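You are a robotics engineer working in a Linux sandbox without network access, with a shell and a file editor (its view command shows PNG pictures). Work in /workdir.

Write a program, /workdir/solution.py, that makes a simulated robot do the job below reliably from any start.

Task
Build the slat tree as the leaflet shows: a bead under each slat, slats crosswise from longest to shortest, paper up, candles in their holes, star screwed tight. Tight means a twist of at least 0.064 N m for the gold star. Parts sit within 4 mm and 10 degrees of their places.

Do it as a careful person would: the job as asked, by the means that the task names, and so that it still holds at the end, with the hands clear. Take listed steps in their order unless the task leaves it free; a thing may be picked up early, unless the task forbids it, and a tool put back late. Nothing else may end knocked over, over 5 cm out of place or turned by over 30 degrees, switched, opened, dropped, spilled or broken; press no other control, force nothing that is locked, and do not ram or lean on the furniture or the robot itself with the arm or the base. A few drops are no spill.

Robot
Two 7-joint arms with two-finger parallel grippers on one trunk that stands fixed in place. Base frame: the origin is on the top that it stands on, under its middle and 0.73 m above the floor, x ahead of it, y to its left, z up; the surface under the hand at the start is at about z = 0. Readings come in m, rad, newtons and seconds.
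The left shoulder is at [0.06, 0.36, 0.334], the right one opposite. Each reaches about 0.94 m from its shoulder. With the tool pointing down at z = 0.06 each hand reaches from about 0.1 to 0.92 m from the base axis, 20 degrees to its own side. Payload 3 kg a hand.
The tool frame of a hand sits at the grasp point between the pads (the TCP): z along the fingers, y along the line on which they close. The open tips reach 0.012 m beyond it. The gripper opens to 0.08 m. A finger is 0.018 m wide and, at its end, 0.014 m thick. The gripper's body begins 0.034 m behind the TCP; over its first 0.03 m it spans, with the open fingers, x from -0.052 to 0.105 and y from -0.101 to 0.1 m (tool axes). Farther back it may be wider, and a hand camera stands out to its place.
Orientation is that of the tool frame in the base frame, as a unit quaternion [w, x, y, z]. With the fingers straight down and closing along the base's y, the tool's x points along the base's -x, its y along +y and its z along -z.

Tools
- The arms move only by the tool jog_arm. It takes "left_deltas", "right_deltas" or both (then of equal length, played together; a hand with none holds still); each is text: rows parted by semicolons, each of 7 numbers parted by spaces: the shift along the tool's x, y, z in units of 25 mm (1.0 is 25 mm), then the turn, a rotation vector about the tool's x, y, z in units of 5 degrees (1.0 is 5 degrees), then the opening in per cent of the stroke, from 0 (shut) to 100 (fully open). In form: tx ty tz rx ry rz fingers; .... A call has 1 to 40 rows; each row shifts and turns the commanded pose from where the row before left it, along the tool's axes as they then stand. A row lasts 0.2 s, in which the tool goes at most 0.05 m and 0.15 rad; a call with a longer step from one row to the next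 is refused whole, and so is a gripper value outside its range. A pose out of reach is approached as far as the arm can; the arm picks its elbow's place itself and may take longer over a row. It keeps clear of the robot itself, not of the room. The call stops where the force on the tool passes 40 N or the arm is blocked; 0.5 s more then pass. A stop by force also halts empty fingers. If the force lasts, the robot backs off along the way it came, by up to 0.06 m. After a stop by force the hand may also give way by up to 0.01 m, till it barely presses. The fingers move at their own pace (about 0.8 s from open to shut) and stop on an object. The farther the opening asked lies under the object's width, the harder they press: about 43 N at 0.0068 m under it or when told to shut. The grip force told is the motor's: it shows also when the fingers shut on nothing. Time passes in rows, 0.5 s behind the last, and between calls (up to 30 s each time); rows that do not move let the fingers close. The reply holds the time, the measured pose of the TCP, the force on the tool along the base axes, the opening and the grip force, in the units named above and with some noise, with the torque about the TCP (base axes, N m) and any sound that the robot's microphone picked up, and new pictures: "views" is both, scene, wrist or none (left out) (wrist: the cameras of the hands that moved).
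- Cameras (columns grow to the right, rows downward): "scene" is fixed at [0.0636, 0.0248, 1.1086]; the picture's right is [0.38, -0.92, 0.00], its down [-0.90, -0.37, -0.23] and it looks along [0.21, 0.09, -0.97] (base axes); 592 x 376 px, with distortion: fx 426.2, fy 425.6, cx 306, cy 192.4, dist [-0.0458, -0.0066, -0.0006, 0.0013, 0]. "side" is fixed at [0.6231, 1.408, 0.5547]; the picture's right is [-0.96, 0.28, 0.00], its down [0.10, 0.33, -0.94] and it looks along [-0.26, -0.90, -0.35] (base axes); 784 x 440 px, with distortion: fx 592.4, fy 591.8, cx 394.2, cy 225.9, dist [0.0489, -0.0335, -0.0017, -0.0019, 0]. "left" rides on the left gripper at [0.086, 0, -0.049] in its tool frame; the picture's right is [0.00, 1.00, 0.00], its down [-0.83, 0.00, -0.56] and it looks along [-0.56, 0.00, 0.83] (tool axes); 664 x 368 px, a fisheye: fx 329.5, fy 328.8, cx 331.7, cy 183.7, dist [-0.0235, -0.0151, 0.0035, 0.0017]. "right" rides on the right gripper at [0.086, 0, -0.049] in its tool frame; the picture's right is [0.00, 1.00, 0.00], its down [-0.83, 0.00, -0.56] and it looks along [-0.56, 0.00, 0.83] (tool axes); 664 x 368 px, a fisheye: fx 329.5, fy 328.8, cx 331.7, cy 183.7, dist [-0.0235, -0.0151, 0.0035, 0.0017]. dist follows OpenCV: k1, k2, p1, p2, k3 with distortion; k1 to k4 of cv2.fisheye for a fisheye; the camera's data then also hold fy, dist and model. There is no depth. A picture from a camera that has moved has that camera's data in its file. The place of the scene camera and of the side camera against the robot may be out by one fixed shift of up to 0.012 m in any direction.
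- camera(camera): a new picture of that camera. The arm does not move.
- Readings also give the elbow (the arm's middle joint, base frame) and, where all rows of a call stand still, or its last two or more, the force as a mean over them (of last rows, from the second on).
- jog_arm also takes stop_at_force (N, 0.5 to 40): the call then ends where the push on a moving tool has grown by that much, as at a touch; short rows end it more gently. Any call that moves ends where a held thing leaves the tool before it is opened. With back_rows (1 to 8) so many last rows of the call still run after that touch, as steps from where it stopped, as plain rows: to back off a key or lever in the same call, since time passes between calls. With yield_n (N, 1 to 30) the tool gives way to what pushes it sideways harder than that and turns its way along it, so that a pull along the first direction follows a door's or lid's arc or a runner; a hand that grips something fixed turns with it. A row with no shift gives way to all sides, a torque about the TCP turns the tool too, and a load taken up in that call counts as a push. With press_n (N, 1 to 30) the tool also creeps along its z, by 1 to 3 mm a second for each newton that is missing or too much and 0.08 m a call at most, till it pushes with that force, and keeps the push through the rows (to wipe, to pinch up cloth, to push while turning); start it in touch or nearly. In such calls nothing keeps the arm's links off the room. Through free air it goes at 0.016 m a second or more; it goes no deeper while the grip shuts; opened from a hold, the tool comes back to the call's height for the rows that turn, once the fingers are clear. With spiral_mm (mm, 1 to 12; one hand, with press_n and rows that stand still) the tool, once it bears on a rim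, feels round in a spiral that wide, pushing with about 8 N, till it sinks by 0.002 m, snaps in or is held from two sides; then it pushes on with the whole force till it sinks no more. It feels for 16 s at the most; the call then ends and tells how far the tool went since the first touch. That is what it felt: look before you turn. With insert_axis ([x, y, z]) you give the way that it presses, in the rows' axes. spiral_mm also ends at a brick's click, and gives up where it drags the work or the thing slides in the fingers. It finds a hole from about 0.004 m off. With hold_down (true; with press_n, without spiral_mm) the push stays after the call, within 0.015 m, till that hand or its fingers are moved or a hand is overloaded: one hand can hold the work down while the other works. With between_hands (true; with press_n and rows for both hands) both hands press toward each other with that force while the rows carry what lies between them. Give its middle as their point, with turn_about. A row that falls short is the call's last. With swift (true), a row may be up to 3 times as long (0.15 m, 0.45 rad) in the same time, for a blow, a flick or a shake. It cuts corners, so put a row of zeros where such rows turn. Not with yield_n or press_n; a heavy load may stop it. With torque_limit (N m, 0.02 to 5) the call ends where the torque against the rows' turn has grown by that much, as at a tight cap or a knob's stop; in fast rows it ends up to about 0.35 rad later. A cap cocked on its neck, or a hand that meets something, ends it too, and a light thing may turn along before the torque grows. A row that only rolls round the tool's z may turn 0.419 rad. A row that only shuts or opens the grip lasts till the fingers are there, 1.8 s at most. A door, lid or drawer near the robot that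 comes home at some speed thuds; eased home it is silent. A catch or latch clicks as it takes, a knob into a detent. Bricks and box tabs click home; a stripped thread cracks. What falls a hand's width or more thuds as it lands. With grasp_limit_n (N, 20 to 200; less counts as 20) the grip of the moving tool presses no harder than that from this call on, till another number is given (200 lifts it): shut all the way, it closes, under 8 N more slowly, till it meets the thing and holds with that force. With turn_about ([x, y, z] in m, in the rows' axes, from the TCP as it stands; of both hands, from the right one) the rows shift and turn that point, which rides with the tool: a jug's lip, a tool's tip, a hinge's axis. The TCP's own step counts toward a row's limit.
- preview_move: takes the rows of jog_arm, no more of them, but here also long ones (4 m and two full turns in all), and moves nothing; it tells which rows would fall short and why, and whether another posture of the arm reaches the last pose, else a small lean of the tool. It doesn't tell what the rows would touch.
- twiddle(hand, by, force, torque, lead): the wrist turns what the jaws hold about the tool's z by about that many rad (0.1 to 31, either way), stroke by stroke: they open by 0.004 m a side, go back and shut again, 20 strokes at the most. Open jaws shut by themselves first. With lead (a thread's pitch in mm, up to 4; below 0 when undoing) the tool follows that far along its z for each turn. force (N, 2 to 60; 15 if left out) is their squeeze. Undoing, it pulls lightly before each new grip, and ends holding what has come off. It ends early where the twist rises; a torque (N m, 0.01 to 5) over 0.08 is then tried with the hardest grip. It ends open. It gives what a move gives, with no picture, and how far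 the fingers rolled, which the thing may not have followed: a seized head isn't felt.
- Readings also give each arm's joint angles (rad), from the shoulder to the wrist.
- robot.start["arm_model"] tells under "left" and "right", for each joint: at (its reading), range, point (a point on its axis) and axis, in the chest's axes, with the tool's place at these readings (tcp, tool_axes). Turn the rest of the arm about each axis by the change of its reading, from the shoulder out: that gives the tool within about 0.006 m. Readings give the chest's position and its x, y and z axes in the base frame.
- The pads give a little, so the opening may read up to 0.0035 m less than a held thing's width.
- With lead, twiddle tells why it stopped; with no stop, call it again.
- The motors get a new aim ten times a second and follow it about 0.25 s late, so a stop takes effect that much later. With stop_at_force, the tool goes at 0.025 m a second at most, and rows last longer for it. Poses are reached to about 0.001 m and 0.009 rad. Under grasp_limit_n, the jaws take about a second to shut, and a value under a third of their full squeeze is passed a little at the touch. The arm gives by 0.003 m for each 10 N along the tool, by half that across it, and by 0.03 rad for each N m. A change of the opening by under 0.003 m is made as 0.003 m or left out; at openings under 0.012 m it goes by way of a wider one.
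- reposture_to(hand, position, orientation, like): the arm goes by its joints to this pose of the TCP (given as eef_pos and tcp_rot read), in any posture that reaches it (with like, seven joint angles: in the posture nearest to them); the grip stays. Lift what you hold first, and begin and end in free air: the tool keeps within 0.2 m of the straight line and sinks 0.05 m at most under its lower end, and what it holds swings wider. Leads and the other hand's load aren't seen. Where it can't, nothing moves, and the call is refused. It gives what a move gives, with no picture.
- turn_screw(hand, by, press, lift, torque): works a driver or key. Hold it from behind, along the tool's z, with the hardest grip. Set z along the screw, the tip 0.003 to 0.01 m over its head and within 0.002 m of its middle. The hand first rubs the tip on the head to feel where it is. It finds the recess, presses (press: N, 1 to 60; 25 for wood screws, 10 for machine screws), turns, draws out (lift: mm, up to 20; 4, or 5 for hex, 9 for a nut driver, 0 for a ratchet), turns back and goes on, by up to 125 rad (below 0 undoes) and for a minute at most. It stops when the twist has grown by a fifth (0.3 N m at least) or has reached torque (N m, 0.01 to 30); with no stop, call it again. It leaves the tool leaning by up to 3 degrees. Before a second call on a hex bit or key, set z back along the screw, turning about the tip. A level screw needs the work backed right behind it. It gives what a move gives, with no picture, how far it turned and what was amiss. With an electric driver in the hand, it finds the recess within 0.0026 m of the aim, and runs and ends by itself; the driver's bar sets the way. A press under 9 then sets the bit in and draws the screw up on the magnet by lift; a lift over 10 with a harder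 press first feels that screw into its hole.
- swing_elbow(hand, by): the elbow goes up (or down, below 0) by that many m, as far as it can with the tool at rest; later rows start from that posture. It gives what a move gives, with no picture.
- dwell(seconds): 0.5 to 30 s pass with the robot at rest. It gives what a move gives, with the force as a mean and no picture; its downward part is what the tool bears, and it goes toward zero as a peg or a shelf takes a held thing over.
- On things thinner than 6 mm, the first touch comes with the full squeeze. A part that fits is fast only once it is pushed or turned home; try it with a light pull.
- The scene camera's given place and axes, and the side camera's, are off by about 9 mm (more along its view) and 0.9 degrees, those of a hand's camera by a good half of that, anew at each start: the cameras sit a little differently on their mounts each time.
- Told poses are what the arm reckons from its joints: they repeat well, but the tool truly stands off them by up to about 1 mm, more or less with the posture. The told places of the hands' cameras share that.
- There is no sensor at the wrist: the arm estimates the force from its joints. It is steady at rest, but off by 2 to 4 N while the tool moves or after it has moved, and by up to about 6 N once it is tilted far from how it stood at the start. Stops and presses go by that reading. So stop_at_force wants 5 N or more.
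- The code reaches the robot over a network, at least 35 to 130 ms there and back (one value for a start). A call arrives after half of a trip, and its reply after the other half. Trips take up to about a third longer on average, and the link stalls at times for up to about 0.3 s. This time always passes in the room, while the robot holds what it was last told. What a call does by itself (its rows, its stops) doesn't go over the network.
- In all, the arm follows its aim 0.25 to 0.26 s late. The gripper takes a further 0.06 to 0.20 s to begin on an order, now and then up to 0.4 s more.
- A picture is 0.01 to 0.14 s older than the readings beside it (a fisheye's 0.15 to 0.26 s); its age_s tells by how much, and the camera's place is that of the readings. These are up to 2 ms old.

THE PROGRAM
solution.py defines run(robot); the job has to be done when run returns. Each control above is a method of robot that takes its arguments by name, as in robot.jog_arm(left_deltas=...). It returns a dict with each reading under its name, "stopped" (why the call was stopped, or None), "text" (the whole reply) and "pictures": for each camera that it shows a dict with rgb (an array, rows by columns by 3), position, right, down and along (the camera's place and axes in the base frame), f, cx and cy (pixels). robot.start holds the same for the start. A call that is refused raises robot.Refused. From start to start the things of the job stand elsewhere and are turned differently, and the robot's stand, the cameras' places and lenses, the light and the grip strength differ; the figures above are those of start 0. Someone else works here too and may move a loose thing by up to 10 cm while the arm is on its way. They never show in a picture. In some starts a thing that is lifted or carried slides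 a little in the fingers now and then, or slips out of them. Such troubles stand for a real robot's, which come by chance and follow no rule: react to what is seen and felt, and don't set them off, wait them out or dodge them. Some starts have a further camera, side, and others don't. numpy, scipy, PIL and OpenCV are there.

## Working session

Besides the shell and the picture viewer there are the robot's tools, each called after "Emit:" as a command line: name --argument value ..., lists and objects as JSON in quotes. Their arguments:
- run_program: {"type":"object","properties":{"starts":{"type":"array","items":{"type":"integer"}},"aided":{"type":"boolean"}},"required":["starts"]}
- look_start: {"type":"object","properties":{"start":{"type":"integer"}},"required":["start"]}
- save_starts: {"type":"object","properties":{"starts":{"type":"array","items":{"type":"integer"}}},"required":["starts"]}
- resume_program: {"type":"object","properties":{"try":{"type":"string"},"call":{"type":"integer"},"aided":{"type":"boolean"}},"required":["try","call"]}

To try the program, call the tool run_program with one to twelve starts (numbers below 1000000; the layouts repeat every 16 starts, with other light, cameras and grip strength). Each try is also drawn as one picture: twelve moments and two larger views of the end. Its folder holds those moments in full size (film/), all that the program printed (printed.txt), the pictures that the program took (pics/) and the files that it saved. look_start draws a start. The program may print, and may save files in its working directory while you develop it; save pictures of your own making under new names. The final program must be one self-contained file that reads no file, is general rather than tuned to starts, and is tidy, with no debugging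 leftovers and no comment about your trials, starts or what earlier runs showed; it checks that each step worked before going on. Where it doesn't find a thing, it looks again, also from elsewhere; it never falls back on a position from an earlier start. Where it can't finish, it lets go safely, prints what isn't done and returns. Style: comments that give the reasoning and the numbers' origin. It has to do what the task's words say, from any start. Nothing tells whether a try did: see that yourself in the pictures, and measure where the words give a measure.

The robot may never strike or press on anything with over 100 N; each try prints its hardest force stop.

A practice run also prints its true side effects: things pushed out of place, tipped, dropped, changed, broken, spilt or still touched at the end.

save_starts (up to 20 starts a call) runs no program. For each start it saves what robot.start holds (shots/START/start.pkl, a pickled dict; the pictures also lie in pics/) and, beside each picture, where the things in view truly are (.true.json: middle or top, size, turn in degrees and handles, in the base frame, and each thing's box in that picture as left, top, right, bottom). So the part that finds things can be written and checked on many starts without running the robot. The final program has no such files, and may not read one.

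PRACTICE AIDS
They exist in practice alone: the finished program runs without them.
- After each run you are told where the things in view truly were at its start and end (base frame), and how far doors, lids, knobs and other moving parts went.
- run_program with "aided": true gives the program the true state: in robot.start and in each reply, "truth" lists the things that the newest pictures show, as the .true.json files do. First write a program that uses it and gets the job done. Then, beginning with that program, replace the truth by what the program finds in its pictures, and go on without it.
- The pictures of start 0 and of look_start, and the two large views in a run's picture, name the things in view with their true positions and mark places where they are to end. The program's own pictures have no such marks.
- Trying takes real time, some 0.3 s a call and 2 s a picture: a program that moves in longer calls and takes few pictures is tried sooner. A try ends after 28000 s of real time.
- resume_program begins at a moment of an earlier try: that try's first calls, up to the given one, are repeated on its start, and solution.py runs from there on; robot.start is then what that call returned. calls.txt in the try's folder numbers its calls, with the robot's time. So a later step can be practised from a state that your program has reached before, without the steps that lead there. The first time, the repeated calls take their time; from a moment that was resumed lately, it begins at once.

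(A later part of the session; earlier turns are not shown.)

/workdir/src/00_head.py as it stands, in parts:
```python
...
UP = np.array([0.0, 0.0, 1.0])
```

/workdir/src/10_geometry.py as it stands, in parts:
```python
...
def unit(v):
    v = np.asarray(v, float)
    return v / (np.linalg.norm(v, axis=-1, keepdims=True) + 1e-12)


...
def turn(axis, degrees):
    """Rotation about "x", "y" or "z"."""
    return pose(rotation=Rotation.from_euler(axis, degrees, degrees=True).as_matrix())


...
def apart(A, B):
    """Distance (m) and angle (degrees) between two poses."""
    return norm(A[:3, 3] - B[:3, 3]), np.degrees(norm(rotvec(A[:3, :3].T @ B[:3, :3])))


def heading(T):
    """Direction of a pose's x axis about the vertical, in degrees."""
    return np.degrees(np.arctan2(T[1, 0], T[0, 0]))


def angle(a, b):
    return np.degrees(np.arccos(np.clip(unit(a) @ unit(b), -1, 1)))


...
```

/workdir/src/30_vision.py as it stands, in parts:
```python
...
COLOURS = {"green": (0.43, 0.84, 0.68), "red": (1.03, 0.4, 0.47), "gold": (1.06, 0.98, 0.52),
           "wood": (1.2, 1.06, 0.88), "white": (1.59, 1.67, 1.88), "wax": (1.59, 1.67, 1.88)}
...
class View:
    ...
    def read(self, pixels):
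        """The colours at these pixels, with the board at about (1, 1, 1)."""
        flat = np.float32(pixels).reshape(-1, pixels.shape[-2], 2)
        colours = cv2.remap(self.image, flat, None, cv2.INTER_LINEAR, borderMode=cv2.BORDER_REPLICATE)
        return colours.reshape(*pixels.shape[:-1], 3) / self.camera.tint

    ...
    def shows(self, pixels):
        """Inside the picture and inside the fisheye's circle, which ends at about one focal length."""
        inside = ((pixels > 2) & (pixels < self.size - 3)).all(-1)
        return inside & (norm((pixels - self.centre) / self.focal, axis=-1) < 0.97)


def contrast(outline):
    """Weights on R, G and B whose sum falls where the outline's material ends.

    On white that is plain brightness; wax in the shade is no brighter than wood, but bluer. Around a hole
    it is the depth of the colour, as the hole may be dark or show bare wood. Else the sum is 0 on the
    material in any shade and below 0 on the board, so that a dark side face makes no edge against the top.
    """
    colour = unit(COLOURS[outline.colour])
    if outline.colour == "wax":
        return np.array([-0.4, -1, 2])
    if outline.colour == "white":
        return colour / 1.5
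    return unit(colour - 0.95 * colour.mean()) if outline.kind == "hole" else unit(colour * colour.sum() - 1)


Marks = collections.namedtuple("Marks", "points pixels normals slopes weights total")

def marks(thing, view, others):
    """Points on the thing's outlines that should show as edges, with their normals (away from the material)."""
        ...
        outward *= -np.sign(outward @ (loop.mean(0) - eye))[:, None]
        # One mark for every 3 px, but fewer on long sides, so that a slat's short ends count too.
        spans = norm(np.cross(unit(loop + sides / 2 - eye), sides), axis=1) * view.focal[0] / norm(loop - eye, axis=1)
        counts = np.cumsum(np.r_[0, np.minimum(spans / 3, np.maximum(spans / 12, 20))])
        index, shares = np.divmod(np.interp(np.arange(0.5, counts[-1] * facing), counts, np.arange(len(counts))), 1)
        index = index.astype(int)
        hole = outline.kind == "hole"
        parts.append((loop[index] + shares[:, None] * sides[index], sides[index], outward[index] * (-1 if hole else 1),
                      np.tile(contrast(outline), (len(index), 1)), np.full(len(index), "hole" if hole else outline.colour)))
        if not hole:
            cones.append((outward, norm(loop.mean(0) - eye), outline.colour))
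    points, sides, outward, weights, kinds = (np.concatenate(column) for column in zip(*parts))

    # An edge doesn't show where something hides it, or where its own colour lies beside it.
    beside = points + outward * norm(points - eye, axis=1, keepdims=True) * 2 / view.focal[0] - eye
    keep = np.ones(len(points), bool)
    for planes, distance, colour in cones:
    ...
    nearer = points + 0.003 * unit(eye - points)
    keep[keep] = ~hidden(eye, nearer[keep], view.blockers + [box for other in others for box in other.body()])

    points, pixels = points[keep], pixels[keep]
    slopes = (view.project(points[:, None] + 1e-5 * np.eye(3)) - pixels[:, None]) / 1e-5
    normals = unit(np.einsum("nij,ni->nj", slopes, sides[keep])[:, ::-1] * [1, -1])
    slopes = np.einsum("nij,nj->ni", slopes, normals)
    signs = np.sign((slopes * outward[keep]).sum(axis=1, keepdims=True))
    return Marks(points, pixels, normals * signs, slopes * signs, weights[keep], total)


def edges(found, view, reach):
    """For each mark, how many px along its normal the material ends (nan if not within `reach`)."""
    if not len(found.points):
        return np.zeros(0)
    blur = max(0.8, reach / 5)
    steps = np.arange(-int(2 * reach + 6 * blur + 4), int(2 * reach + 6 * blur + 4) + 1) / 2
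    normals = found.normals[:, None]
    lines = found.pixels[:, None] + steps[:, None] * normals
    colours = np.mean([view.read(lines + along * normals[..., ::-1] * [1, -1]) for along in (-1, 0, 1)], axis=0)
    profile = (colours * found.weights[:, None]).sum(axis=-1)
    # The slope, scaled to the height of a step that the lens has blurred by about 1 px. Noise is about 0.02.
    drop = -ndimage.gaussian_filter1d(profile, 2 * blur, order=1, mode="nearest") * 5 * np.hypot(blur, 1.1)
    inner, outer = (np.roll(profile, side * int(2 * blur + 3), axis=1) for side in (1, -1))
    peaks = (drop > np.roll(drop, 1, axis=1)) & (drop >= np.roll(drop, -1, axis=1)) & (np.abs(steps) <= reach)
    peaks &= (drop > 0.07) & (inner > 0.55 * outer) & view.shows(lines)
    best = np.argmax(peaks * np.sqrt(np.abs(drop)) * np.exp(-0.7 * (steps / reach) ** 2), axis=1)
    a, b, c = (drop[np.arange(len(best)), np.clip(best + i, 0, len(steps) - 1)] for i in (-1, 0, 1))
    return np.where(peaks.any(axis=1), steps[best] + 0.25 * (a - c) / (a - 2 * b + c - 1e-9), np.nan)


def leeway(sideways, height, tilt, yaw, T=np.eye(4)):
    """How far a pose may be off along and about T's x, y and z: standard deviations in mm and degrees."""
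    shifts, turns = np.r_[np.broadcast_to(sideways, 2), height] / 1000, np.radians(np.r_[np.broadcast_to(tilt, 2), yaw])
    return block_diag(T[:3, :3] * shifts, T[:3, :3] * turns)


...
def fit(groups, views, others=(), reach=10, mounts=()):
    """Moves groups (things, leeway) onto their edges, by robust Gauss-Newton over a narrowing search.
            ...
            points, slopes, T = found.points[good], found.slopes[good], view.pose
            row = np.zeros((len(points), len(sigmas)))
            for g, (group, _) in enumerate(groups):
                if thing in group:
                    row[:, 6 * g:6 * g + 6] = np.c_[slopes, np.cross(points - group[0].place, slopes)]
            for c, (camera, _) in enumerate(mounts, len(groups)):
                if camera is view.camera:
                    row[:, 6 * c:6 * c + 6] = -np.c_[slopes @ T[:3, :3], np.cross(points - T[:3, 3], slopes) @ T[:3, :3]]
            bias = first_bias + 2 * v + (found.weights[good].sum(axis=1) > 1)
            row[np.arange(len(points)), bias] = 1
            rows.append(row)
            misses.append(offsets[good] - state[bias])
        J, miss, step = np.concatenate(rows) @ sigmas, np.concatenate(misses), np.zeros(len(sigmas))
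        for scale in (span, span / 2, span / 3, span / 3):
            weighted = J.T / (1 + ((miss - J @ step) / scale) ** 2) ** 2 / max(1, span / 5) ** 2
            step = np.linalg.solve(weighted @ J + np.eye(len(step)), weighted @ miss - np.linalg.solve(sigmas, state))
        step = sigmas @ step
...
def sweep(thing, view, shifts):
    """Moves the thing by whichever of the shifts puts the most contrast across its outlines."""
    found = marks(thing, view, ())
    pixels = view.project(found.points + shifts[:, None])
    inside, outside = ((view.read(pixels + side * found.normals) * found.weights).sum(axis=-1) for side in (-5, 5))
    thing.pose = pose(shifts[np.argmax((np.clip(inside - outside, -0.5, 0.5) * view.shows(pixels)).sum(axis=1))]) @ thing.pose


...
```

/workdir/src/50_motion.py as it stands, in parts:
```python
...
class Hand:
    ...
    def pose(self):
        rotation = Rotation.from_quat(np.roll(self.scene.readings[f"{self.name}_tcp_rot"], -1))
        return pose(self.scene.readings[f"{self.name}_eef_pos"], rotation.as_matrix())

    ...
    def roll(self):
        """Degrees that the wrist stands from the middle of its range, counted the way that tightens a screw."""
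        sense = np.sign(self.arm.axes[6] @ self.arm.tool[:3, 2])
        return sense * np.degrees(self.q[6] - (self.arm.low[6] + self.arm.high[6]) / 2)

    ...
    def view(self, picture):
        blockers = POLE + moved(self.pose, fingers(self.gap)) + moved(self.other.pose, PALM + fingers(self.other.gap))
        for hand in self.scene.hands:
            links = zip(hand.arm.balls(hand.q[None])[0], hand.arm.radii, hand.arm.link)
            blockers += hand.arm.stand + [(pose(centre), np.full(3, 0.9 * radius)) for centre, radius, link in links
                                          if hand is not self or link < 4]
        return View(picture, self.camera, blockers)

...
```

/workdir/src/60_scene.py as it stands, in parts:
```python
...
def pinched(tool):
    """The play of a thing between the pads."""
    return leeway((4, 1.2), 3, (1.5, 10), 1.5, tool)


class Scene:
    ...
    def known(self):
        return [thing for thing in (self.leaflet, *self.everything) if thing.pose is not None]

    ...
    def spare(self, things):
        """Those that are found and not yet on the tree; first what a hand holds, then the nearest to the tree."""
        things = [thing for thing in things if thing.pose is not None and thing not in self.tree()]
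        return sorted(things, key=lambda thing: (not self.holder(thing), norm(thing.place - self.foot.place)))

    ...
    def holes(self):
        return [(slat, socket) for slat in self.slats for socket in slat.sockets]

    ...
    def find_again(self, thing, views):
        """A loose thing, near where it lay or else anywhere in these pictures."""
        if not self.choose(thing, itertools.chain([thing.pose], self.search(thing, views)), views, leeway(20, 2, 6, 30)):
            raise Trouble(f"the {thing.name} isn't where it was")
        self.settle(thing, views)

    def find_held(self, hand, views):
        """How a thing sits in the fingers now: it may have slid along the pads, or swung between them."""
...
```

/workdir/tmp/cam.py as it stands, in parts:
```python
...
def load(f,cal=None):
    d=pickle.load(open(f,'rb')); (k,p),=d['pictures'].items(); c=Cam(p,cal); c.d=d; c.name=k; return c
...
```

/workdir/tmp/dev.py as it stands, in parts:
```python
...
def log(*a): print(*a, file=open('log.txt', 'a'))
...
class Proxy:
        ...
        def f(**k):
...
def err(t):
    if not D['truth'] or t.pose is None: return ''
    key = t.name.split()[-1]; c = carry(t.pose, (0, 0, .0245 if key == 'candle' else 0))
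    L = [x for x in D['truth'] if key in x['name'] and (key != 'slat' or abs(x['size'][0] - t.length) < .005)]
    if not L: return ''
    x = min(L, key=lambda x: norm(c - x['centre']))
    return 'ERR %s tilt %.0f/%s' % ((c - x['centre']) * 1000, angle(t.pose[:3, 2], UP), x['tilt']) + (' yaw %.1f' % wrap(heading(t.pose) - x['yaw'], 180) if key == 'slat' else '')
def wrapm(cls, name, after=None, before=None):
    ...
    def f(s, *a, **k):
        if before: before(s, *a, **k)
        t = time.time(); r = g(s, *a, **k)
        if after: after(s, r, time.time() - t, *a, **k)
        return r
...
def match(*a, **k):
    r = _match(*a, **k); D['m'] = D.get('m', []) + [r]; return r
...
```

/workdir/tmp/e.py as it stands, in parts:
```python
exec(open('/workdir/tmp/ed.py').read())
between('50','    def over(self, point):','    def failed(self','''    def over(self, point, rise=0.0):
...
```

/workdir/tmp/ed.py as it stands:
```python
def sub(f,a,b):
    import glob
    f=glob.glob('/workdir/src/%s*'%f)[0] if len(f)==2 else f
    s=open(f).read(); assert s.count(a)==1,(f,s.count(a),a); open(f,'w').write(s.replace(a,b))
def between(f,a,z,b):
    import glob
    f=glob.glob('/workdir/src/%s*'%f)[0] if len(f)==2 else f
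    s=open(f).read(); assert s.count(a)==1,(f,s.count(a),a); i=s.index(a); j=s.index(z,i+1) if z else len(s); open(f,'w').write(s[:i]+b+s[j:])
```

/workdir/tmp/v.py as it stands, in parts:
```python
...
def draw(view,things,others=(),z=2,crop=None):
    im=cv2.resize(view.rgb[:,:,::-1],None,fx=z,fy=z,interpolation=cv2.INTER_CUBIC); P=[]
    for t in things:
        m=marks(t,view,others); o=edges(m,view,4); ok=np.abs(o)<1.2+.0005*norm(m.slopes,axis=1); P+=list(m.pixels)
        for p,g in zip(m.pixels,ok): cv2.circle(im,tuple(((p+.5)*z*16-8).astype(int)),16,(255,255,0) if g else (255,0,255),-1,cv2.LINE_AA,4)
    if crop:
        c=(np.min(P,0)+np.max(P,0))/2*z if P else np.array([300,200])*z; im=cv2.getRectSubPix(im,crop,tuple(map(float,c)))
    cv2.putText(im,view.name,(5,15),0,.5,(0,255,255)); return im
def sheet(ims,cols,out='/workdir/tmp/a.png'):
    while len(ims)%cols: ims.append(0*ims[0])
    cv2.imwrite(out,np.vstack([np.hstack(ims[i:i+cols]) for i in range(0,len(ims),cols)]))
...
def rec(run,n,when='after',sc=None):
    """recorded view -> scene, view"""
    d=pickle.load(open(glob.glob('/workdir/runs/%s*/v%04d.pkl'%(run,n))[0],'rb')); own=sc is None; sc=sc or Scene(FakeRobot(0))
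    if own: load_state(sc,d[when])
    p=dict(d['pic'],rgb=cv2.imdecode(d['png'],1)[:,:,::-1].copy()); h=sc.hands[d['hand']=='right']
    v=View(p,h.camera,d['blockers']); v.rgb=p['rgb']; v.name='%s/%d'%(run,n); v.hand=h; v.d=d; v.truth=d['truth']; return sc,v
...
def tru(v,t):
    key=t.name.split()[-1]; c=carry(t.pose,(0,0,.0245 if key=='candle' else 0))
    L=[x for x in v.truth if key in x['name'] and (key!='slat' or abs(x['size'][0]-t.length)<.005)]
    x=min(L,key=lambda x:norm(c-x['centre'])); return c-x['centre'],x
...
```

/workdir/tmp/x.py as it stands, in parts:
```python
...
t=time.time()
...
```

View /workdir/tmp/a.png

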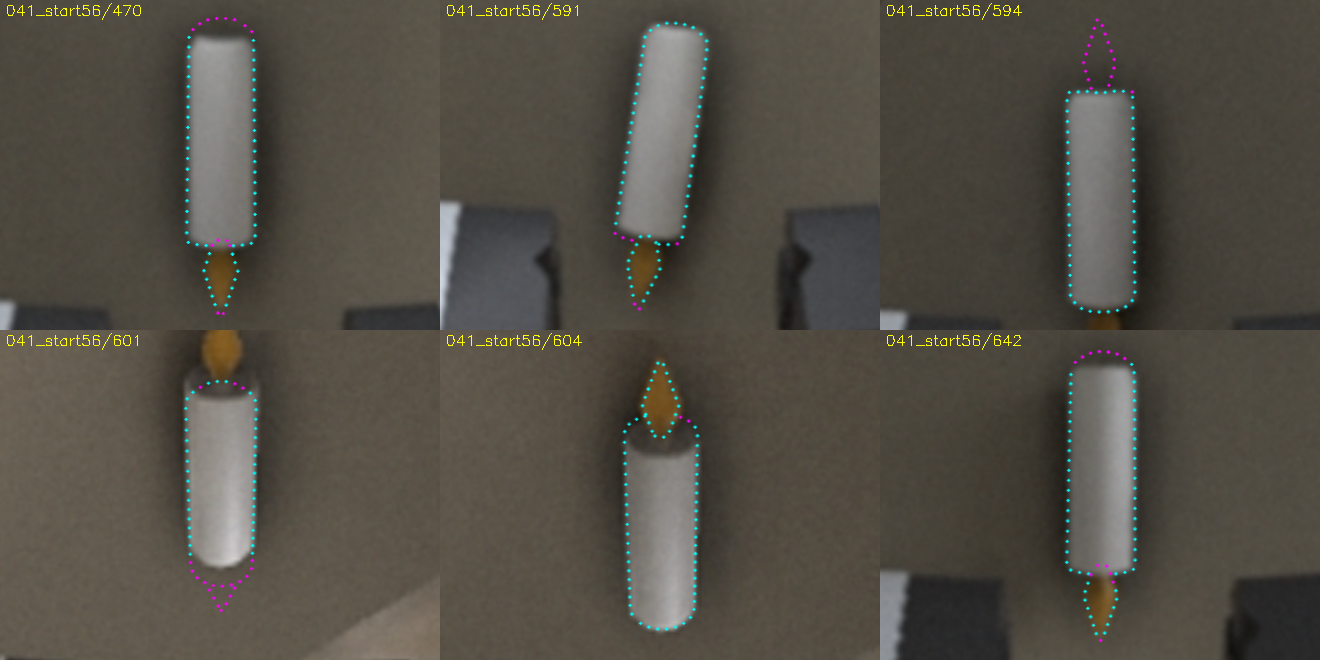

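```bash
cd /workdir && cat > tmp/c2.py <<'E'
exec(open('/workdir/tmp/v.py').read())
ims=[]
for w in ('before','after'):
    sc,v=rec('041_start57',174,w); t=v.hand.load
    if w=='before': fit([([t],pinched(v.hand.pose))],[v],sc.known())
    print(w,match([t],[v],sc.known()),tru(v,t)[0]*1000,angle(t.pose[:3,2],UP))
    ims.append(draw(v,[t],sc.known(),z=2)[:,300:1000])
sheet(ims,2)
E
python tmp/c2.py
```

```text
before Match(share=np.float64(0.8571428571428571), seen=np.float64(0.311787072243346)) [ 2.57 -0.22 -0.13] 14.252738609492686
after Match(share=np.float64(0.8275862068965517), seen=np.float64(0.31954887218045114)) [ 1.01 -0.53  1.48] 15.23272150365057
```

View /workdir/tmp/a.png

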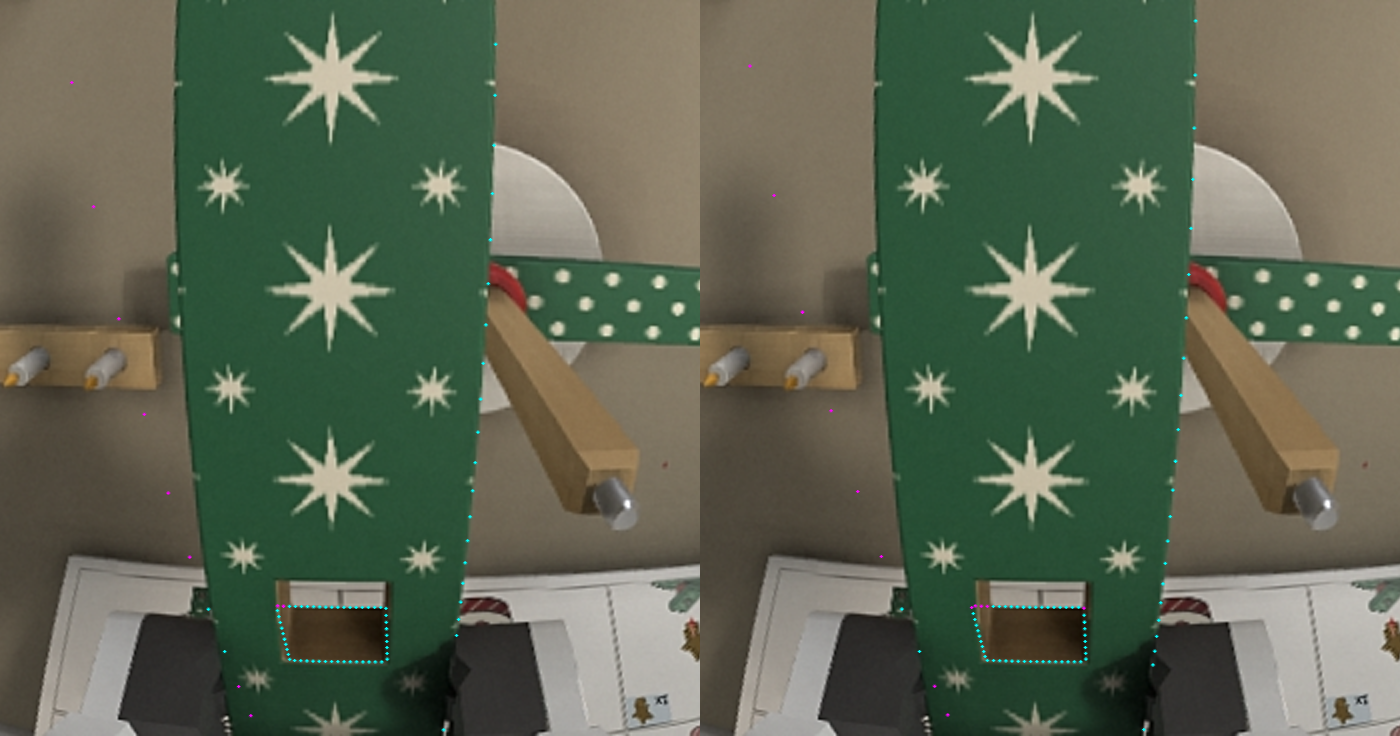

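```bash
cd /workdir && cat > tmp/h1.py <<'E'
# offline check of find_held / find_again on recorded views.  h1.py held|again [runs]
exec(open('/workdir/tmp/v.py').read())
import re,multiprocessing as mp
def cases(run):
    L=open(f'/workdir/runs/{run}/log.txt').read().split('\n'); out=[]
    for i,l in enumerate(L):
        m=re.match(r'   #(\d+) camera',l)
        if m and L[i+1].startswith('     fit'):
            name=re.match(r'     fit (.*?) (True|False)',L[i+1]).group(1); out.append((run,int(m.group(1)),name))
    return out
def one(c):
    run,n,name=c
    try: sc,v=rec(run,n,'before')
    except IndexError: return
    h=v.hand; M=[]
    global match
    _m=match
    def match(*a,**k): r=_m(*a,**k); M.append(r); return r
    try:
        if h.load and h.load.name==name and MODE=='held':
            t=h.load; t0=t.pose; ok=sc.find_held(h,[v])
        elif not h.load and MODE=='again' and h.pose[2,3]<.125:
            T=[t for t in sc.spare(sc.everything) if t.name==name]
            if not T: return
            t=min(T,key=lambda t:norm(t.place-h.pose[:3,3])); t0=t.pose
            try: sc.find_again(t,[v]); ok=True
            except Trouble: ok=False; t.pose=t0
        else: return
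    finally: match=_m
    try: e,x=tru(v,t)
    except ValueError: e,x=np.zeros(3),dict(tilt=angle(t.pose[:3,2],UP))
    return dict(c=c,ok=ok,e=e*1000@turn('z',heading(h.pose))[:3,:3],tilt=angle(t.pose[:3,2],UP),true=x['tilt'],M=M,moved=apart(t0,t.pose))
MODE=sys.argv[1]
runs=sys.argv[2:] or sorted(f.split('/')[-1] for f in glob.glob('/workdir/runs/041_start*'))
C=[c for r in runs for c in cases(r)]
with mp.Pool(2) as p: R=[r for r in p.map(one,C,chunksize=8) if r]
for kind in ('bead','slat','candle','star'):
    Q=[r for r in R if kind in r['c'][2]]
    if not Q: continue
    G=[r for r in Q if r['ok'] and norm(r['e'])<8]; E=np.array([r['e'] for r in G]); s=np.array([max(m.share for m in r['M']) for r in Q])
    print(kind,len(Q),'ok',len(G),'mean',E.mean(0),'sd',E.std(0),'tilt rms %.1f'%np.sqrt(np.mean([(r['tilt']-r['true'])**2 for r in G])),'share pct',np.percentile(s,[0,2,10,50]),'fits %.1f'%np.mean([len(r['M']) for r in Q]))
    for r in Q:
        if not r['ok'] or norm(r['e'])>(5 if kind=='candle' else 4) or abs(r['tilt']-r['true'])>5: print('    ',r['c'][0].replace('_start','.')+'/%d'%r['c'][1],r['c'][2],r['ok'],r['e'].round(1),'tilt %.0f/%s'%(r['tilt'],r['true']),' '.join('%.2f'%m.share for m in r['M'][:6]))
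E
time python tmp/h1.py held; time python tmp/h1.py again
```

```text
bead 65 ok 62 mean [-0.3   0.15  0.78] sd [1.33 0.78 0.77] tilt rms 2.0 share pct [0.67 0.7  0.79 0.87] fits 12.8
     041.48/201 bead False [-1.2  1.  -0.1] tilt 0/16 0.71 0.70 0.70 0.70 0.71 0.71
     041.50/319 bead False [-2.4 -0.8 -2.5] tilt 0/7 0.64 0.63 0.63 0.70 0.63 0.64
     041.52/236 bead True [-1.   0.5  0.3] tilt 10/0 0.84 0.85 0.89 0.65 0.88 0.84
     041.67/112 bead False [-0.3 -0.5 -0. ] tilt 0/0 0.66 0.65 0.62 0.56 0.60 0.66
slat 64 ok 63 mean [ 0.08 -0.17  0.98] sd [1.01 0.78 0.73] tilt rms 3.3 share pct [0.57 0.77 0.81 0.95] fits 2.5
     041.55/147 230 mm slat True [2.7 1.2 2.7] tilt 3/0 0.97
     041.55/164 230 mm slat True [3.  1.4 2.9] tilt 0/4 0.96
     041.55/371 80 mm slat True [-1.1  0.1 -0.6] tilt 14/0 0.65 0.66 0.73 0.40 0.70 0.65
     041.56/396 80 mm slat False [ 0.2 -0.7  2.3] tilt 0/4 0.57 0.55 0.49 0.36 0.49 0.57
     041.57/174 200 mm slat True [-1.   0.5  1.5] tilt 15/2 0.71 0.83
     041.57/180 200 mm slat True [-0.7 -0.4  1. ] tilt 1/16 0.83
candle 53 ok 37 mean [-0.67 -0.28  0.06] sd [2.85 1.02 0.86] tilt rms 3.7 share pct [0.7  0.7  0.77 0.86] fits 1.0
     041.48/508 candle True [-17.4  -1.3 127. ] tilt 2/90 0.91
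     041.48/530 candle True [-33.5  -2.3  83. ] tilt 5/0 0.88
     041.49/511 candle True [-4.5 -0.  -0. ] tilt 8/1 0.95
     041.49/532 candle True [-26.5  -0.6  82.8] tilt 1/3 0.70
     041.49/568 candle True [-31.    2.3  80.1] tilt 2/0 0.91
     041.52/370 candle True [ 4.1 -1.2  1.3] tilt 9/1 0.86
     041.52/428 candle True [-30.    5.   83.5] tilt 7/3 0.80
     041.52/436 candle True [-31.5   2.3  80.4] tilt 3/2 0.79
     041.52/458 candle True [-33.    1.5  82.9] tilt 4/0 0.91
     041.53/448 candle True [5.4 0.  1.7] tilt 2/0 0.86
     041.53/468 candle True [-34.    1.7  81.6] tilt 1/1 0.88
     041.53/488 candle True [-31.8  -3.4  79.8] tilt 4/6 0.70
     041.54/448 candle True [ 7.1 -2.3  0.4] tilt 9/1 0.76
     041.54/471 candle True [ 1.1 -1.5  0.6] tilt 6/0 0.77
     041.54/574 candle True [-32.4   1.4  83.4] tilt 7/6 0.88
     041.54/594 candle True [-27.8  -2.3  81.9] tilt 0/1 0.82
     041.54/602 candle True [-26.8  -1.8  81.2] tilt 1/1 0.76
     041.55/415 candle True [3.9 1.  0.4] tilt 9/1 0.86
     041.55/517 candle True [-36.5   1.9  83.2] tilt 4/6 0.88
     041.55/553 candle True [-26.4   2.   83.1] tilt 2/2 0.79
     041.58/483 candle True [-28.3  -3.7  82.8] tilt 7/0 0.81
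     041.58/503 candle True [-36.1   3.4  83. ] tilt 5/1 0.83
star 5 ok 5 mean [0. 0. 0.] sd [0. 0. 0.] tilt rms 0.0 share pct [0.83 0.83 0.84 0.88] fits 1.0
bead 91 ok 81 mean [-0.59  0.05 -0.75] sd [1.12 0.99 0.92] tilt rms 1.1 share pct [0.44 0.74 0.87 0.98] fits 2.8
     041.50/71 bead False [ 39.6 -15.5  -0.5] tilt 0/0 0.00 0.00 0.00 0.44 0.20 0.00
     041.50/138 bead True [-1.5 -1.6 -4.4] tilt 2/0 0.98
     041.50/176 bead True [-1.3 -1.8 -3.7] tilt 1/0 0.98
     041.56/74 bead False [ 1.  -1.8 -0.5] tilt 0/0 0.76 0.76 0.89 0.02 0.13 0.18
     041.56/107 bead False [ 1.  -1.1 -0.5] tilt 0/0 0.76 0.76 0.83 0.11 0.00 0.02
     041.57/109 bead False [ 0.9 -0.3 -0.5] tilt 0/0 0.77 0.79 0.46 0.19 0.29 0.07
     041.59/65 bead False [ 0.4 -1.8 -0.5] tilt 0/0 0.76 0.76 0.00 0.07 0.00 0.44
     041.59/98 bead False [ 0.2 -1.8 -0.5] tilt 0/0 0.74 0.73 0.25 0.06 0.00 0.68
     041.59/131 bead False [ 0.1 -1.7 -0.5] tilt 0/0 0.72 0.73 0.03 0.06 0.00 0.07
     041.59/164 bead False [-0.1 -1.8 -0.5] tilt 0/0 0.75 0.75 0.70 0.06 0.00 0.00
     041.59/197 bead False [ 0.  -1.8 -0.5] tilt 0/0 0.77 0.76 0.73 0.10 0.00 0.07
     041.59/230 bead False [-0.1 -1.8 -0.5] tilt 0/0 0.76 0.76 0.00 0.08 0.46 0.00
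slat 83 ok 82 mean [-0.34 -0.2   0.11] sd [0.72 0.83 0.34] tilt rms 0.5 share pct [0.38 0.78 0.87 0.95] fits 1.5
     041.50/457 110 mm slat False [17.2 -6.1 -9. ] tilt 0/90 0.18 0.38 0.38 0.31 0.34 0.25
candle 55 ok 37 mean [ 1.12 -0.21  0.19] sd [1.12 0.96 1.11] tilt rms 3.8 share pct [0.63 0.79 0.83 0.94] fits 1.3
     041.48/500 candle True [-134.1 -183.2  -52. ] tilt 0/0 0.97
     041.48/523 candle True [-154.8 -221.9  -52. ] tilt 0/0 0.97
     041.49/525 candle True [-173.6 -166.1  -55. ] tilt 0/3 0.93
     041.49/560 candle True [  95.4 -280.8  -55. ] tilt 0/3 0.91
     041.52/421 candle True [ -68.9 -220.5  -52. ] tilt 0/3 0.97
     041.52/450 candle True [  63.1 -266.2  -52. ] tilt 0/2 0.93
     041.53/461 candle True [-121.7 -194.7  -53. ] tilt 0/1 0.95
     041.53/479 candle True [ 129.  -239.6  -53. ] tilt 0/1 0.89
     041.54/566 candle True [-186.1 -170.1  -79. ] tilt 0/1 0.93
     041.54/586 candle True [-217.2 -199.9  -79. ] tilt 0/1 0.91
     041.55/510 candle True [-125.2 -198.6  -53. ] tilt 0/6 0.97
     041.55/545 candle True [  90.2 -285.1  -53. ] tilt 0/6 0.97
     041.56/470 candle True [ 3.2 -0.5 10.8] tilt 62/90 0.79
     041.56/591 candle True [-0.3 -1.   6.8] tilt 67/90 0.89
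     041.56/594 candle True [10.5 -0.8  0.5] tilt 90/90 0.92 0.72
     041.56/601 candle True [-16.   -0.9   0.5] tilt 90/90 0.79 0.79
     041.56/642 candle True [ 3.4  0.7 10.1] tilt 62/90 0.80
     041.58/475 candle True [-183.8 -173.9  -80. ] tilt 0/1 0.96
     041.58/495 candle True [-209.6 -208.7  -80. ] tilt 0/1 0.96
star 10 ok 10 mean [0. 0. 0.] sd [0. 0. 0.] tilt rms 0.0 share pct [0.72 0.76 0.89 0.96] fits 2.2
real	0m16.768s
user	0m32.054s
sys	0m0.479s

real	0m17.359s
user	0m31.283s
sys	0m1.420s
```

```bash
cd /workdir && sed -i "s/    return dict(c=c,ok=ok/    if name=='candle' and norm(e)>.022: e=0*e+np.nan; x=dict(tilt=angle(t.pose[:3,2],UP))\n    return dict(c=c,ok=ok/; s/G=\[r for r in Q if r\['ok'\] and norm(r\['e'\])<8\]; E=np.array(\[r\['e'\] for r in G\])/G=[r for r in Q if r['ok'] and not norm(r['e'])>8]; E=np.array([r['e'] for r in G if np.isfinite(r['e'][0])])/" tmp/h1.py
cat > tmp/c2.py <<'E'
exec(open('/workdir/tmp/v.py').read())
ims=[]
for a in sys.argv[1:]:
    run,n=a.split('/'); sc,v=rec(run.replace('.','_start'),int(n),'before'); h=v.hand
    t=h.load or min(sc.spare(sc.everything[2:]),key=lambda t:norm(t.place-h.pose[:3,3]))
    fit([([t],pinched(h.pose) if h.load else leeway(20,2,6,30))],[v],sc.known())
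    print(a,t.name,'%.2f'%match([t],[v],sc.known()).share,tru(v,t)[0]*1000,'%.0f'%angle(t.pose[:3,2],UP))
    z=2 if 'bead' in t.name else 1.2
    ims.append(draw(v,[t],sc.known(),z=z,crop=(330,330 if z==2 else 330)))
sheet(ims,4)
E
python tmp/c2.py 041.48/201 041.50/319 041.67/112 041.52/236 041.55/371 041.56/396 041.59/65 041.57/109
```

```text
041.48/201 bead 0.70 [ 2.1   0.08 -1.02] 7
041.50/319 bead 0.63 [-3.42  0.86 -3.55] 2
041.67/112 bead 0.65 [-0.49 -0.38  0.21] 2
041.52/236 bead 0.84 [0.79 0.58 1.08] 2
041.55/371 80 mm slat 0.65 [-0.6   0.14  1.18] 15
041.56/396 80 mm slat 0.57 [-0.35 -1.38  0.03] 5
041.59/65 bead 0.76 [-2.71  2.05 -4.16] 1
041.57/109 bead 0.77 [-1.5   2.02 -5.13] 4
```

View /workdir/tmp/a.png

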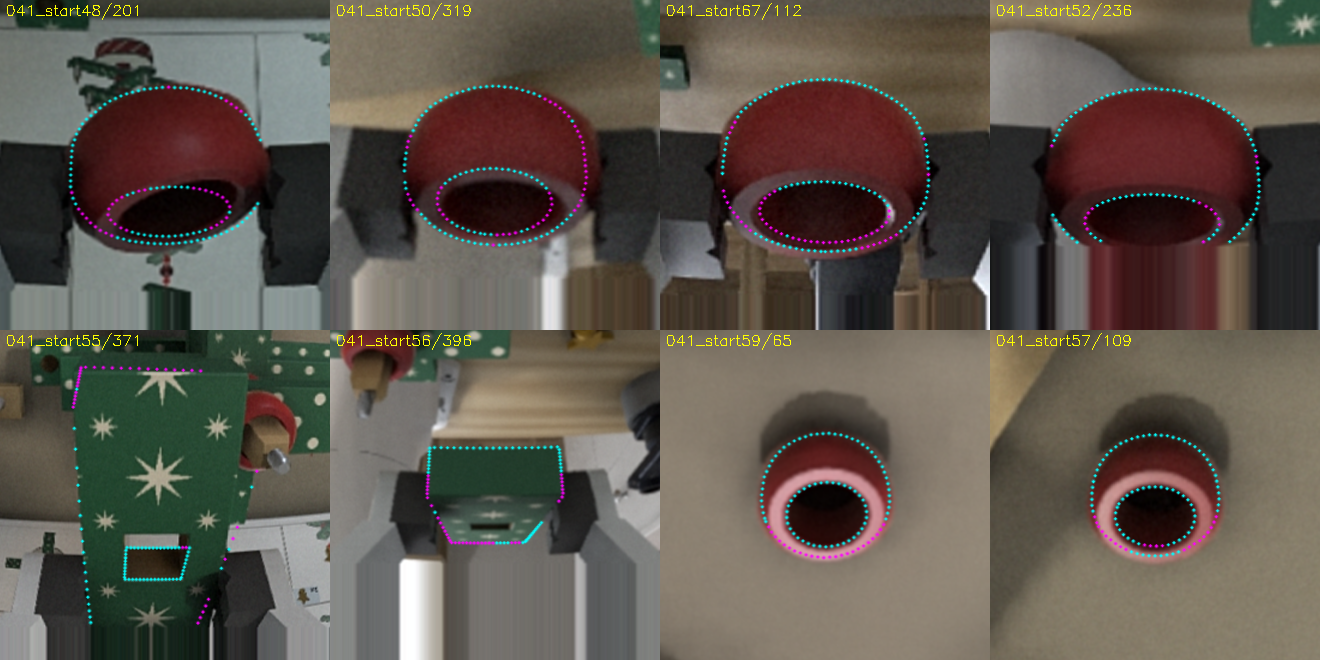

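```bash
cd /workdir && cat tmp/ed.py; cp -r src tmp/src041; cat > tmp/e1.py <<'E'
exec(open('/workdir/tmp/ed.py').read())
between('30','def contrast(outline):','Marks = collections', '''def contrasts(outline):
    """Two sets of weights on R, G and B whose sums fall where the outline's material ends; a third tells its hue.

    On white that is plain brightness; wax in the shade is no brighter than wood, but bluer. Else the first sum is 0
    on the material in any shade and below 0 on the board, so that a dark side face makes no edge against the top.
    The depth of the colour tells it from the black fingers, and under a sheen. A hole may be dark or show bare wood.
    """
    colour, nothing = unit(COLOURS[outline.colour]), np.zeros(3)
    shaded, depth = unit(colour * colour.sum() - 1), unit(colour - 0.95 * colour.mean())
    plain = {"wax": (-0.4, -1, 2), "white": colour / 1.5, "wood": shaded}
    if outline.colour in plain:
        return np.array([plain[outline.colour], nothing, nothing])
    hue = colour - colour.mean()
    return np.array([(depth, colour / 2), (shaded, depth)][outline.kind != "hole"] + (hue / (hue @ hue),))


''')
sub('30','np.tile(contrast(outline), (len(index), 1))','np.tile(contrasts(outline), (len(index), 1, 1))')
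sub('30','"points pixels normals slopes weights total"','"points pixels normals slopes weights holes total"')
sub('30','slopes * signs, weights[keep], total)','slopes * signs, weights[keep], kinds[keep] == "hole", total)')
between('30','    profile = (colours * found','    best = np.argmax(peaks','''    *profiles, hues = np.einsum("nsc,nkc->kns", colours, found.weights)
    hues /= norm(colours, axis=-1) + 0.1  # 1 on the material, 0 on grey
    inner, outer = (np.roll([profiles[0], hues], side * int(2 * blur + 3), axis=-1) for side in (1, -1))
    # The slope, scaled to the height of a step that the lens has blurred by about 1 px. Noise is about 0.02.
    first, second = -ndimage.gaussian_filter1d(profiles, 2 * blur, order=1, mode="nearest") * 5 * np.hypot(blur, 1.1)
    valid = np.array([inner[0] > 0.55 * outer[0], (outer[1] < 0.6 * inner[1]) | found.holes[:, None]])
    valid &= (inner[1] > HUE) | ~found.weights[:, 2:].any(axis=-1)
    drop = np.where(second * SECOND * valid[1] > first * valid[0], second, first)
    peaks = np.where(drop == first, valid[0] & (first > np.roll(first, 1, axis=1)) & (first >= np.roll(first, -1, axis=1)), valid[1] & (second > np.roll(second, 1, axis=1)) & (second >= np.roll(second, -1, axis=1)))
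    peaks &= (drop > 0.07) & (np.abs(steps) <= reach) & view.shows(lines)
''')
sub('30','def edges(found','HUE, SECOND = 0.15, 1.0\n\n\ndef edges(found')
sub('30','(found.weights[good].sum(axis=1) > 1)','(found.weights[good, 0].sum(axis=1) > 1)')
sub('30','found.normals) * found.weights)','found.normals) * found.weights[:, 0])')
E
python tmp/e1.py; python tmp/h1.py held; python tmp/h1.py again
```

```text
def sub(f,a,b):
    import glob
    f=glob.glob('/workdir/src/%s*'%f)[0] if len(f)==2 else f
    s=open(f).read(); assert s.count(a)==1,(f,s.count(a),a); open(f,'w').write(s.replace(a,b))
def between(f,a,z,b):
    import glob
    f=glob.glob('/workdir/src/%s*'%f)[0] if len(f)==2 else f
    s=open(f).read(); assert s.count(a)==1,(f,s.count(a),a); i=s.index(a); j=s.index(z,i+1) if z else len(s); open(f,'w').write(s[:i]+b+s[j:])
bead 65 ok 65 mean [0.42 0.12 1.16] sd [1.31 0.81 0.81] tilt rms 2.0 share pct [0.78 0.8  0.87 0.95] fits 2.8
     041.48/201 bead True [-1.9 -0.1 -1.1] tilt 4/16 0.74 0.70 0.73 0.69 0.75 0.74
slat 64 ok 64 mean [ 0.12 -0.2   0.95] sd [0.96 0.77 0.67] tilt rms 0.9 share pct [0.73 0.8  0.83 0.94] fits 2.1
     041.55/164 230 mm slat True [3.  1.4 2.9] tilt 0/4 0.96
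candle 53 ok 53 mean [-0.59 -0.29  0.07] sd [2.96 1.02 0.87] tilt rms 3.1 share pct [0.71 0.73 0.78 0.86] fits 1.0
     041.49/511 candle True [-4.8 -0.   0. ] tilt 9/1 0.94
     041.52/370 candle True [ 4.4 -1.2  1.3] tilt 10/1 0.89
     041.53/448 candle True [5.4 0.  1.7] tilt 2/0 0.86
     041.54/448 candle True [ 7.1 -2.3  0.4] tilt 9/1 0.77
     041.54/471 candle True [ 1.1 -1.5  0.6] tilt 6/0 0.77
     041.55/415 candle True [3.9 1.  0.4] tilt 9/1 0.86
star 5 ok 5 mean [0. 0. 0.] sd [0. 0. 0.] tilt rms 0.0 share pct [0.9  0.9  0.9  0.93] fits 1.0
bead 91 ok 90 mean [-0.36 -0.12 -0.49] sd [1.16 1.08 1.13] tilt rms 1.3 share pct [0.82 0.91 0.96 0.98] fits 1.2
     041.50/71 bead True [67.6 58.2  7. ] tilt 90/0 0.00 0.80 0.00 0.62 0.09 0.00
     041.50/138 bead True [-1.5 -1.6 -4.3] tilt 2/0 0.96
     041.50/176 bead True [-0.7 -2.4 -0.4] tilt 5/0 0.97
slat 83 ok 82 mean [-0.34 -0.25  0.09] sd [0.71 0.83 0.32] tilt rms 0.5 share pct [0.38 0.86 0.94 0.97] fits 1.2
     041.50/457 110 mm slat False [17.2 -6.1 -9. ] tilt 0/90 0.12 0.38 0.38 0.28 0.35 0.25
candle 55 ok 52 mean [ 1.06 -0.23  0.29] sd [1.29 0.96 1.26] tilt rms 4.2 share pct [0.63 0.79 0.82 0.94] fits 1.3
     041.56/470 candle True [ 3.2 -0.5 10.7] tilt 63/90 0.79
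     041.56/567 candle True [ 5.7 -0.3 -0. ] tilt 0/0 0.95
     041.56/591 candle True [ 0.3 -1.1  6.8] tilt 66/90 0.92
     041.56/594 candle True [-0.7 -1.3  4. ] tilt 72/90 0.93
     041.56/601 candle True [-16.   -0.9   0.5] tilt 90/90 0.79 0.79
     041.56/642 candle True [ 3.5  0.7 10.1] tilt 62/90 0.82
star 10 ok 10 mean [0. 0. 0.] sd [0. 0. 0.] tilt rms 0.0 share pct [0.94 0.94 0.95 0.98] fits 1.0
```

```bash
cd /workdir && cat > tmp/e1.py <<'E'
exec(open('/workdir/tmp/ed.py').read())
between('30','HUE, SECOND','def leeway','''def edges(found, view, reach):
    """For each mark, how many px along its normal the material ends (nan if not within `reach`)."""
    if not len(found.points):
        return np.zeros(0)
    blur = max(0.8, reach / 5)
    steps = np.arange(-int(2 * reach + 6 * blur + 4), int(2 * reach + 6 * blur + 4) + 1) / 2
    normals = found.normals[:, None]
    lines = found.pixels[:, None] + steps[:, None] * normals
    colours = np.mean([view.read(lines + along * normals[..., ::-1] * [1, -1]) for along in (-1, 0, 1)], axis=0)
    profiles = found.weights @ colours.transpose(0, 2, 1)
    profiles[:, 2] /= norm(colours, axis=-1) + 0.1  # the hue: 1 on the material, 0 on grey
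    inner, outer = (np.roll(profiles, side * int(2 * blur + 3), axis=-1) for side in (1, -1))
    # The slopes, scaled to the height of a step that the lens has blurred by about 1 px. Noise is about 0.02.
    drops = -ndimage.gaussian_filter1d(profiles[:, :2], 2 * blur, order=1, mode="nearest") * 5 * np.hypot(blur, 1.1)
    peaks = (drops > np.roll(drops, 1, axis=-1)) & (drops >= np.roll(drops, -1, axis=-1)) & (drops > 0.07)
    peaks[:, 0] &= inner[:, 0] > 0.55 * outer[:, 0]
    peaks[:, 1] &= (outer[:, 2] < 0.6 * inner[:, 2]) | found.holes[:, None]
    peaks &= (((inner[:, 2] > 0.15) | (inner[:, 2] == 0)) & (np.abs(steps) <= reach) & view.shows(lines))[:, None]
    merits = peaks * np.sqrt(np.abs(drops)) * np.exp(-0.7 * (steps / reach) ** 2)
    which, best = np.divmod(merits.reshape(len(lines), -1).argmax(axis=1), len(steps))
    a, b, c = (drops[np.arange(len(best)), which, np.clip(best + i, 0, len(steps) - 1)] for i in (-1, 0, 1))
    return np.where(peaks.any(axis=(1, 2)), steps[best] + 0.25 * (a - c) / (a - 2 * b + c - 1e-9), np.nan)


''')
E
python tmp/e1.py; python tmp/h1.py held | grep -v "candle True"; python tmp/h1.py again| grep -v "candle True"
cat > tmp/c3.py <<'E'
exec(open('/workdir/tmp/v.py').read())
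ims=[]
for a in sys.argv[1:]:
    run,n=a.split('/'); sc,v=rec(run.replace('.','_start'),int(n),'before'); h=v.hand
    t=h.load or min(sc.spare(sc.everything[2:]),key=lambda t:norm(t.place-h.pose[:3,3]))
    try: sc.find_held(h,[v]) if h.load else sc.find_again(t,[v])
    except Trouble: print('none'); continue
    print(a,t.name,'%.2f'%match([t],[v],sc.known()).share,tru(v,t)[0]*1000,'%.0f'%angle(t.pose[:3,2],UP))
    ims.append(draw(v,[t],sc.known(),z=2,crop=(440,330)))
sheet(ims,min(3,len(ims)))
E
python tmp/c3.py 041.50/71 041.50/138 041.48/201
```

```text
bead 65 ok 65 mean [0.36 0.13 1.12] sd [1.33 0.8  0.86] tilt rms 2.0 share pct [0.82 0.83 0.9  0.95] fits 2.7
     041.48/201 bead True [-2.7 -0.2 -1.8] tilt 3/16 0.77 0.75 0.77 0.77 0.83 0.77
slat 64 ok 64 mean [ 0.11 -0.2   0.91] sd [0.96 0.77 0.67] tilt rms 0.9 share pct [0.72 0.8  0.83 0.95] fits 2.2
     041.55/164 230 mm slat True [3.  1.4 2.9] tilt 0/4 0.96
candle 53 ok 53 mean [-0.69 -0.29  0.06] sd [2.92 1.02 0.86] tilt rms 3.1 share pct [0.71 0.76 0.78 0.86] fits 1.0
star 5 ok 5 mean [0. 0. 0.] sd [0. 0. 0.] tilt rms 0.0 share pct [0.9  0.9  0.9  0.93] fits 1.0
bead 91 ok 89 mean [-0.4  -0.09 -0.52] sd [1.13 1.06 1.07] tilt rms 1.2 share pct [0.74 0.9  0.97 0.98] fits 1.3
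     041.50/71 bead True [69.  53.9  7. ] tilt 90/0 0.00 0.00 0.00 0.75 0.18 0.08
     041.50/138 bead True [-1.5 -1.6 -4. ] tilt 3/0 0.97
     041.59/65 bead False [ 0.4 -1.8 -0.5] tilt 0/0 0.71 0.74 0.67 0.07 0.00 0.14
slat 83 ok 82 mean [-0.34 -0.25  0.08] sd [0.71 0.83 0.32] tilt rms 0.5 share pct [0.4  0.87 0.94 0.97] fits 1.2
     041.50/457 110 mm slat False [17.2 -6.1 -9. ] tilt 0/90 0.12 0.39 0.40 0.29 0.32 0.20
candle 55 ok 52 mean [ 0.83 -0.21  0.29] sd [1.1  0.97 1.26] tilt rms 4.2 share pct [0.66 0.79 0.83 0.94] fits 1.1
star 10 ok 10 mean [0. 0. 0.] sd [0. 0. 0.] tilt rms 0.0 share pct [0.95 0.95 0.96 0.97] fits 1.0
041.50/71 bead 0.52 [-80.5 -34.4   7. ] 90
041.50/138 bead 0.97 [-0.86 -2.02 -4.05] 3
041.48/201 bead 0.83 [ 2.65  0.22 -1.75] 3
```

View /workdir/tmp/a.png

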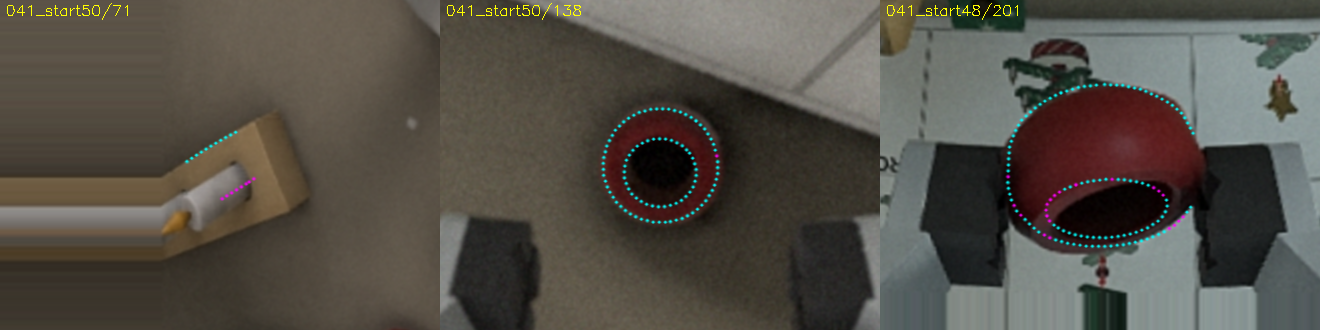

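```bash
cd /workdir && cat > tmp/c4.py <<'E'
exec(open('/workdir/tmp/v.py').read())
sc,v=rec('041_start59',65,'before'); h=v.hand
t=min(sc.spare(sc.everything[2:]),key=lambda t:norm(t.place-h.pose[:3,3]))
m=marks(t,v,sc.known()); 
i=np.argmax(m.pixels[:,1]); steps=np.arange(-12,13)
c=v.read((m.pixels[i]+steps[:,None]*m.normals[i])[None])[0]
p=m.weights[i]@c.T; p[2]/=norm(c,axis=1)+.1
print(c.T); print(p); print(edges(m,v,10)[i])
fit([([t],leeway(20,2,6,30))],[v],sc.known()); print(tru(v,t)[0]*1000,match([t],[v],sc.known()))
sheet([draw(v,[t],sc.known(),z=4,crop=(440,400))],1)
E
python tmp/c4.py
```

```text
[[0.28 0.29 0.3  0.3  0.31 0.35 0.46 0.64 0.87 1.19 1.49 1.63 1.62 1.51 1.31 1.13 1.05 1.04 1.04 1.05 1.06 1.07 1.08 1.08 1.08]
 [0.09 0.09 0.09 0.09 0.08 0.09 0.15 0.28 0.51 0.85 1.18 1.34 1.35 1.29 1.16 1.05 1.02 1.03 1.04 1.05 1.06 1.07 1.08 1.08 1.08]
 [0.08 0.08 0.08 0.07 0.07 0.08 0.16 0.32 0.6  1.   1.39 1.57 1.58 1.48 1.28 1.11 1.05 1.05 1.05 1.06 1.07 1.07 1.09 1.09 1.09]]
[[ 0.04  0.04  0.05  0.06  0.07  0.08  0.05 -0.04 -0.22 -0.51 -0.79 -0.92 -0.94 -0.9  -0.8  -0.73 -0.72 -0.73 -0.74 -0.74 -0.75 -0.75 -0.76 -0.76 -0.76]
 [ 0.19  0.19  0.2   0.21  0.22  0.25  0.3   0.35  0.39  0.42  0.44  0.45  0.43  0.39  0.32  0.26  0.22  0.2   0.2   0.2   0.21  0.21  0.21  0.21  0.21]
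 [ 0.97  0.98  1.01  1.04  1.11  1.14  1.    0.77  0.52  0.3   0.18  0.14  0.13  0.11  0.09  0.05  0.02  0.    0.   -0.    0.    0.    0.    0.    0.  ]]
-3.371257368636354
[-1.66 -0.69 -1.4 ] Match(share=np.float64(0.7129629629629629), seen=np.float64(1.0))
```

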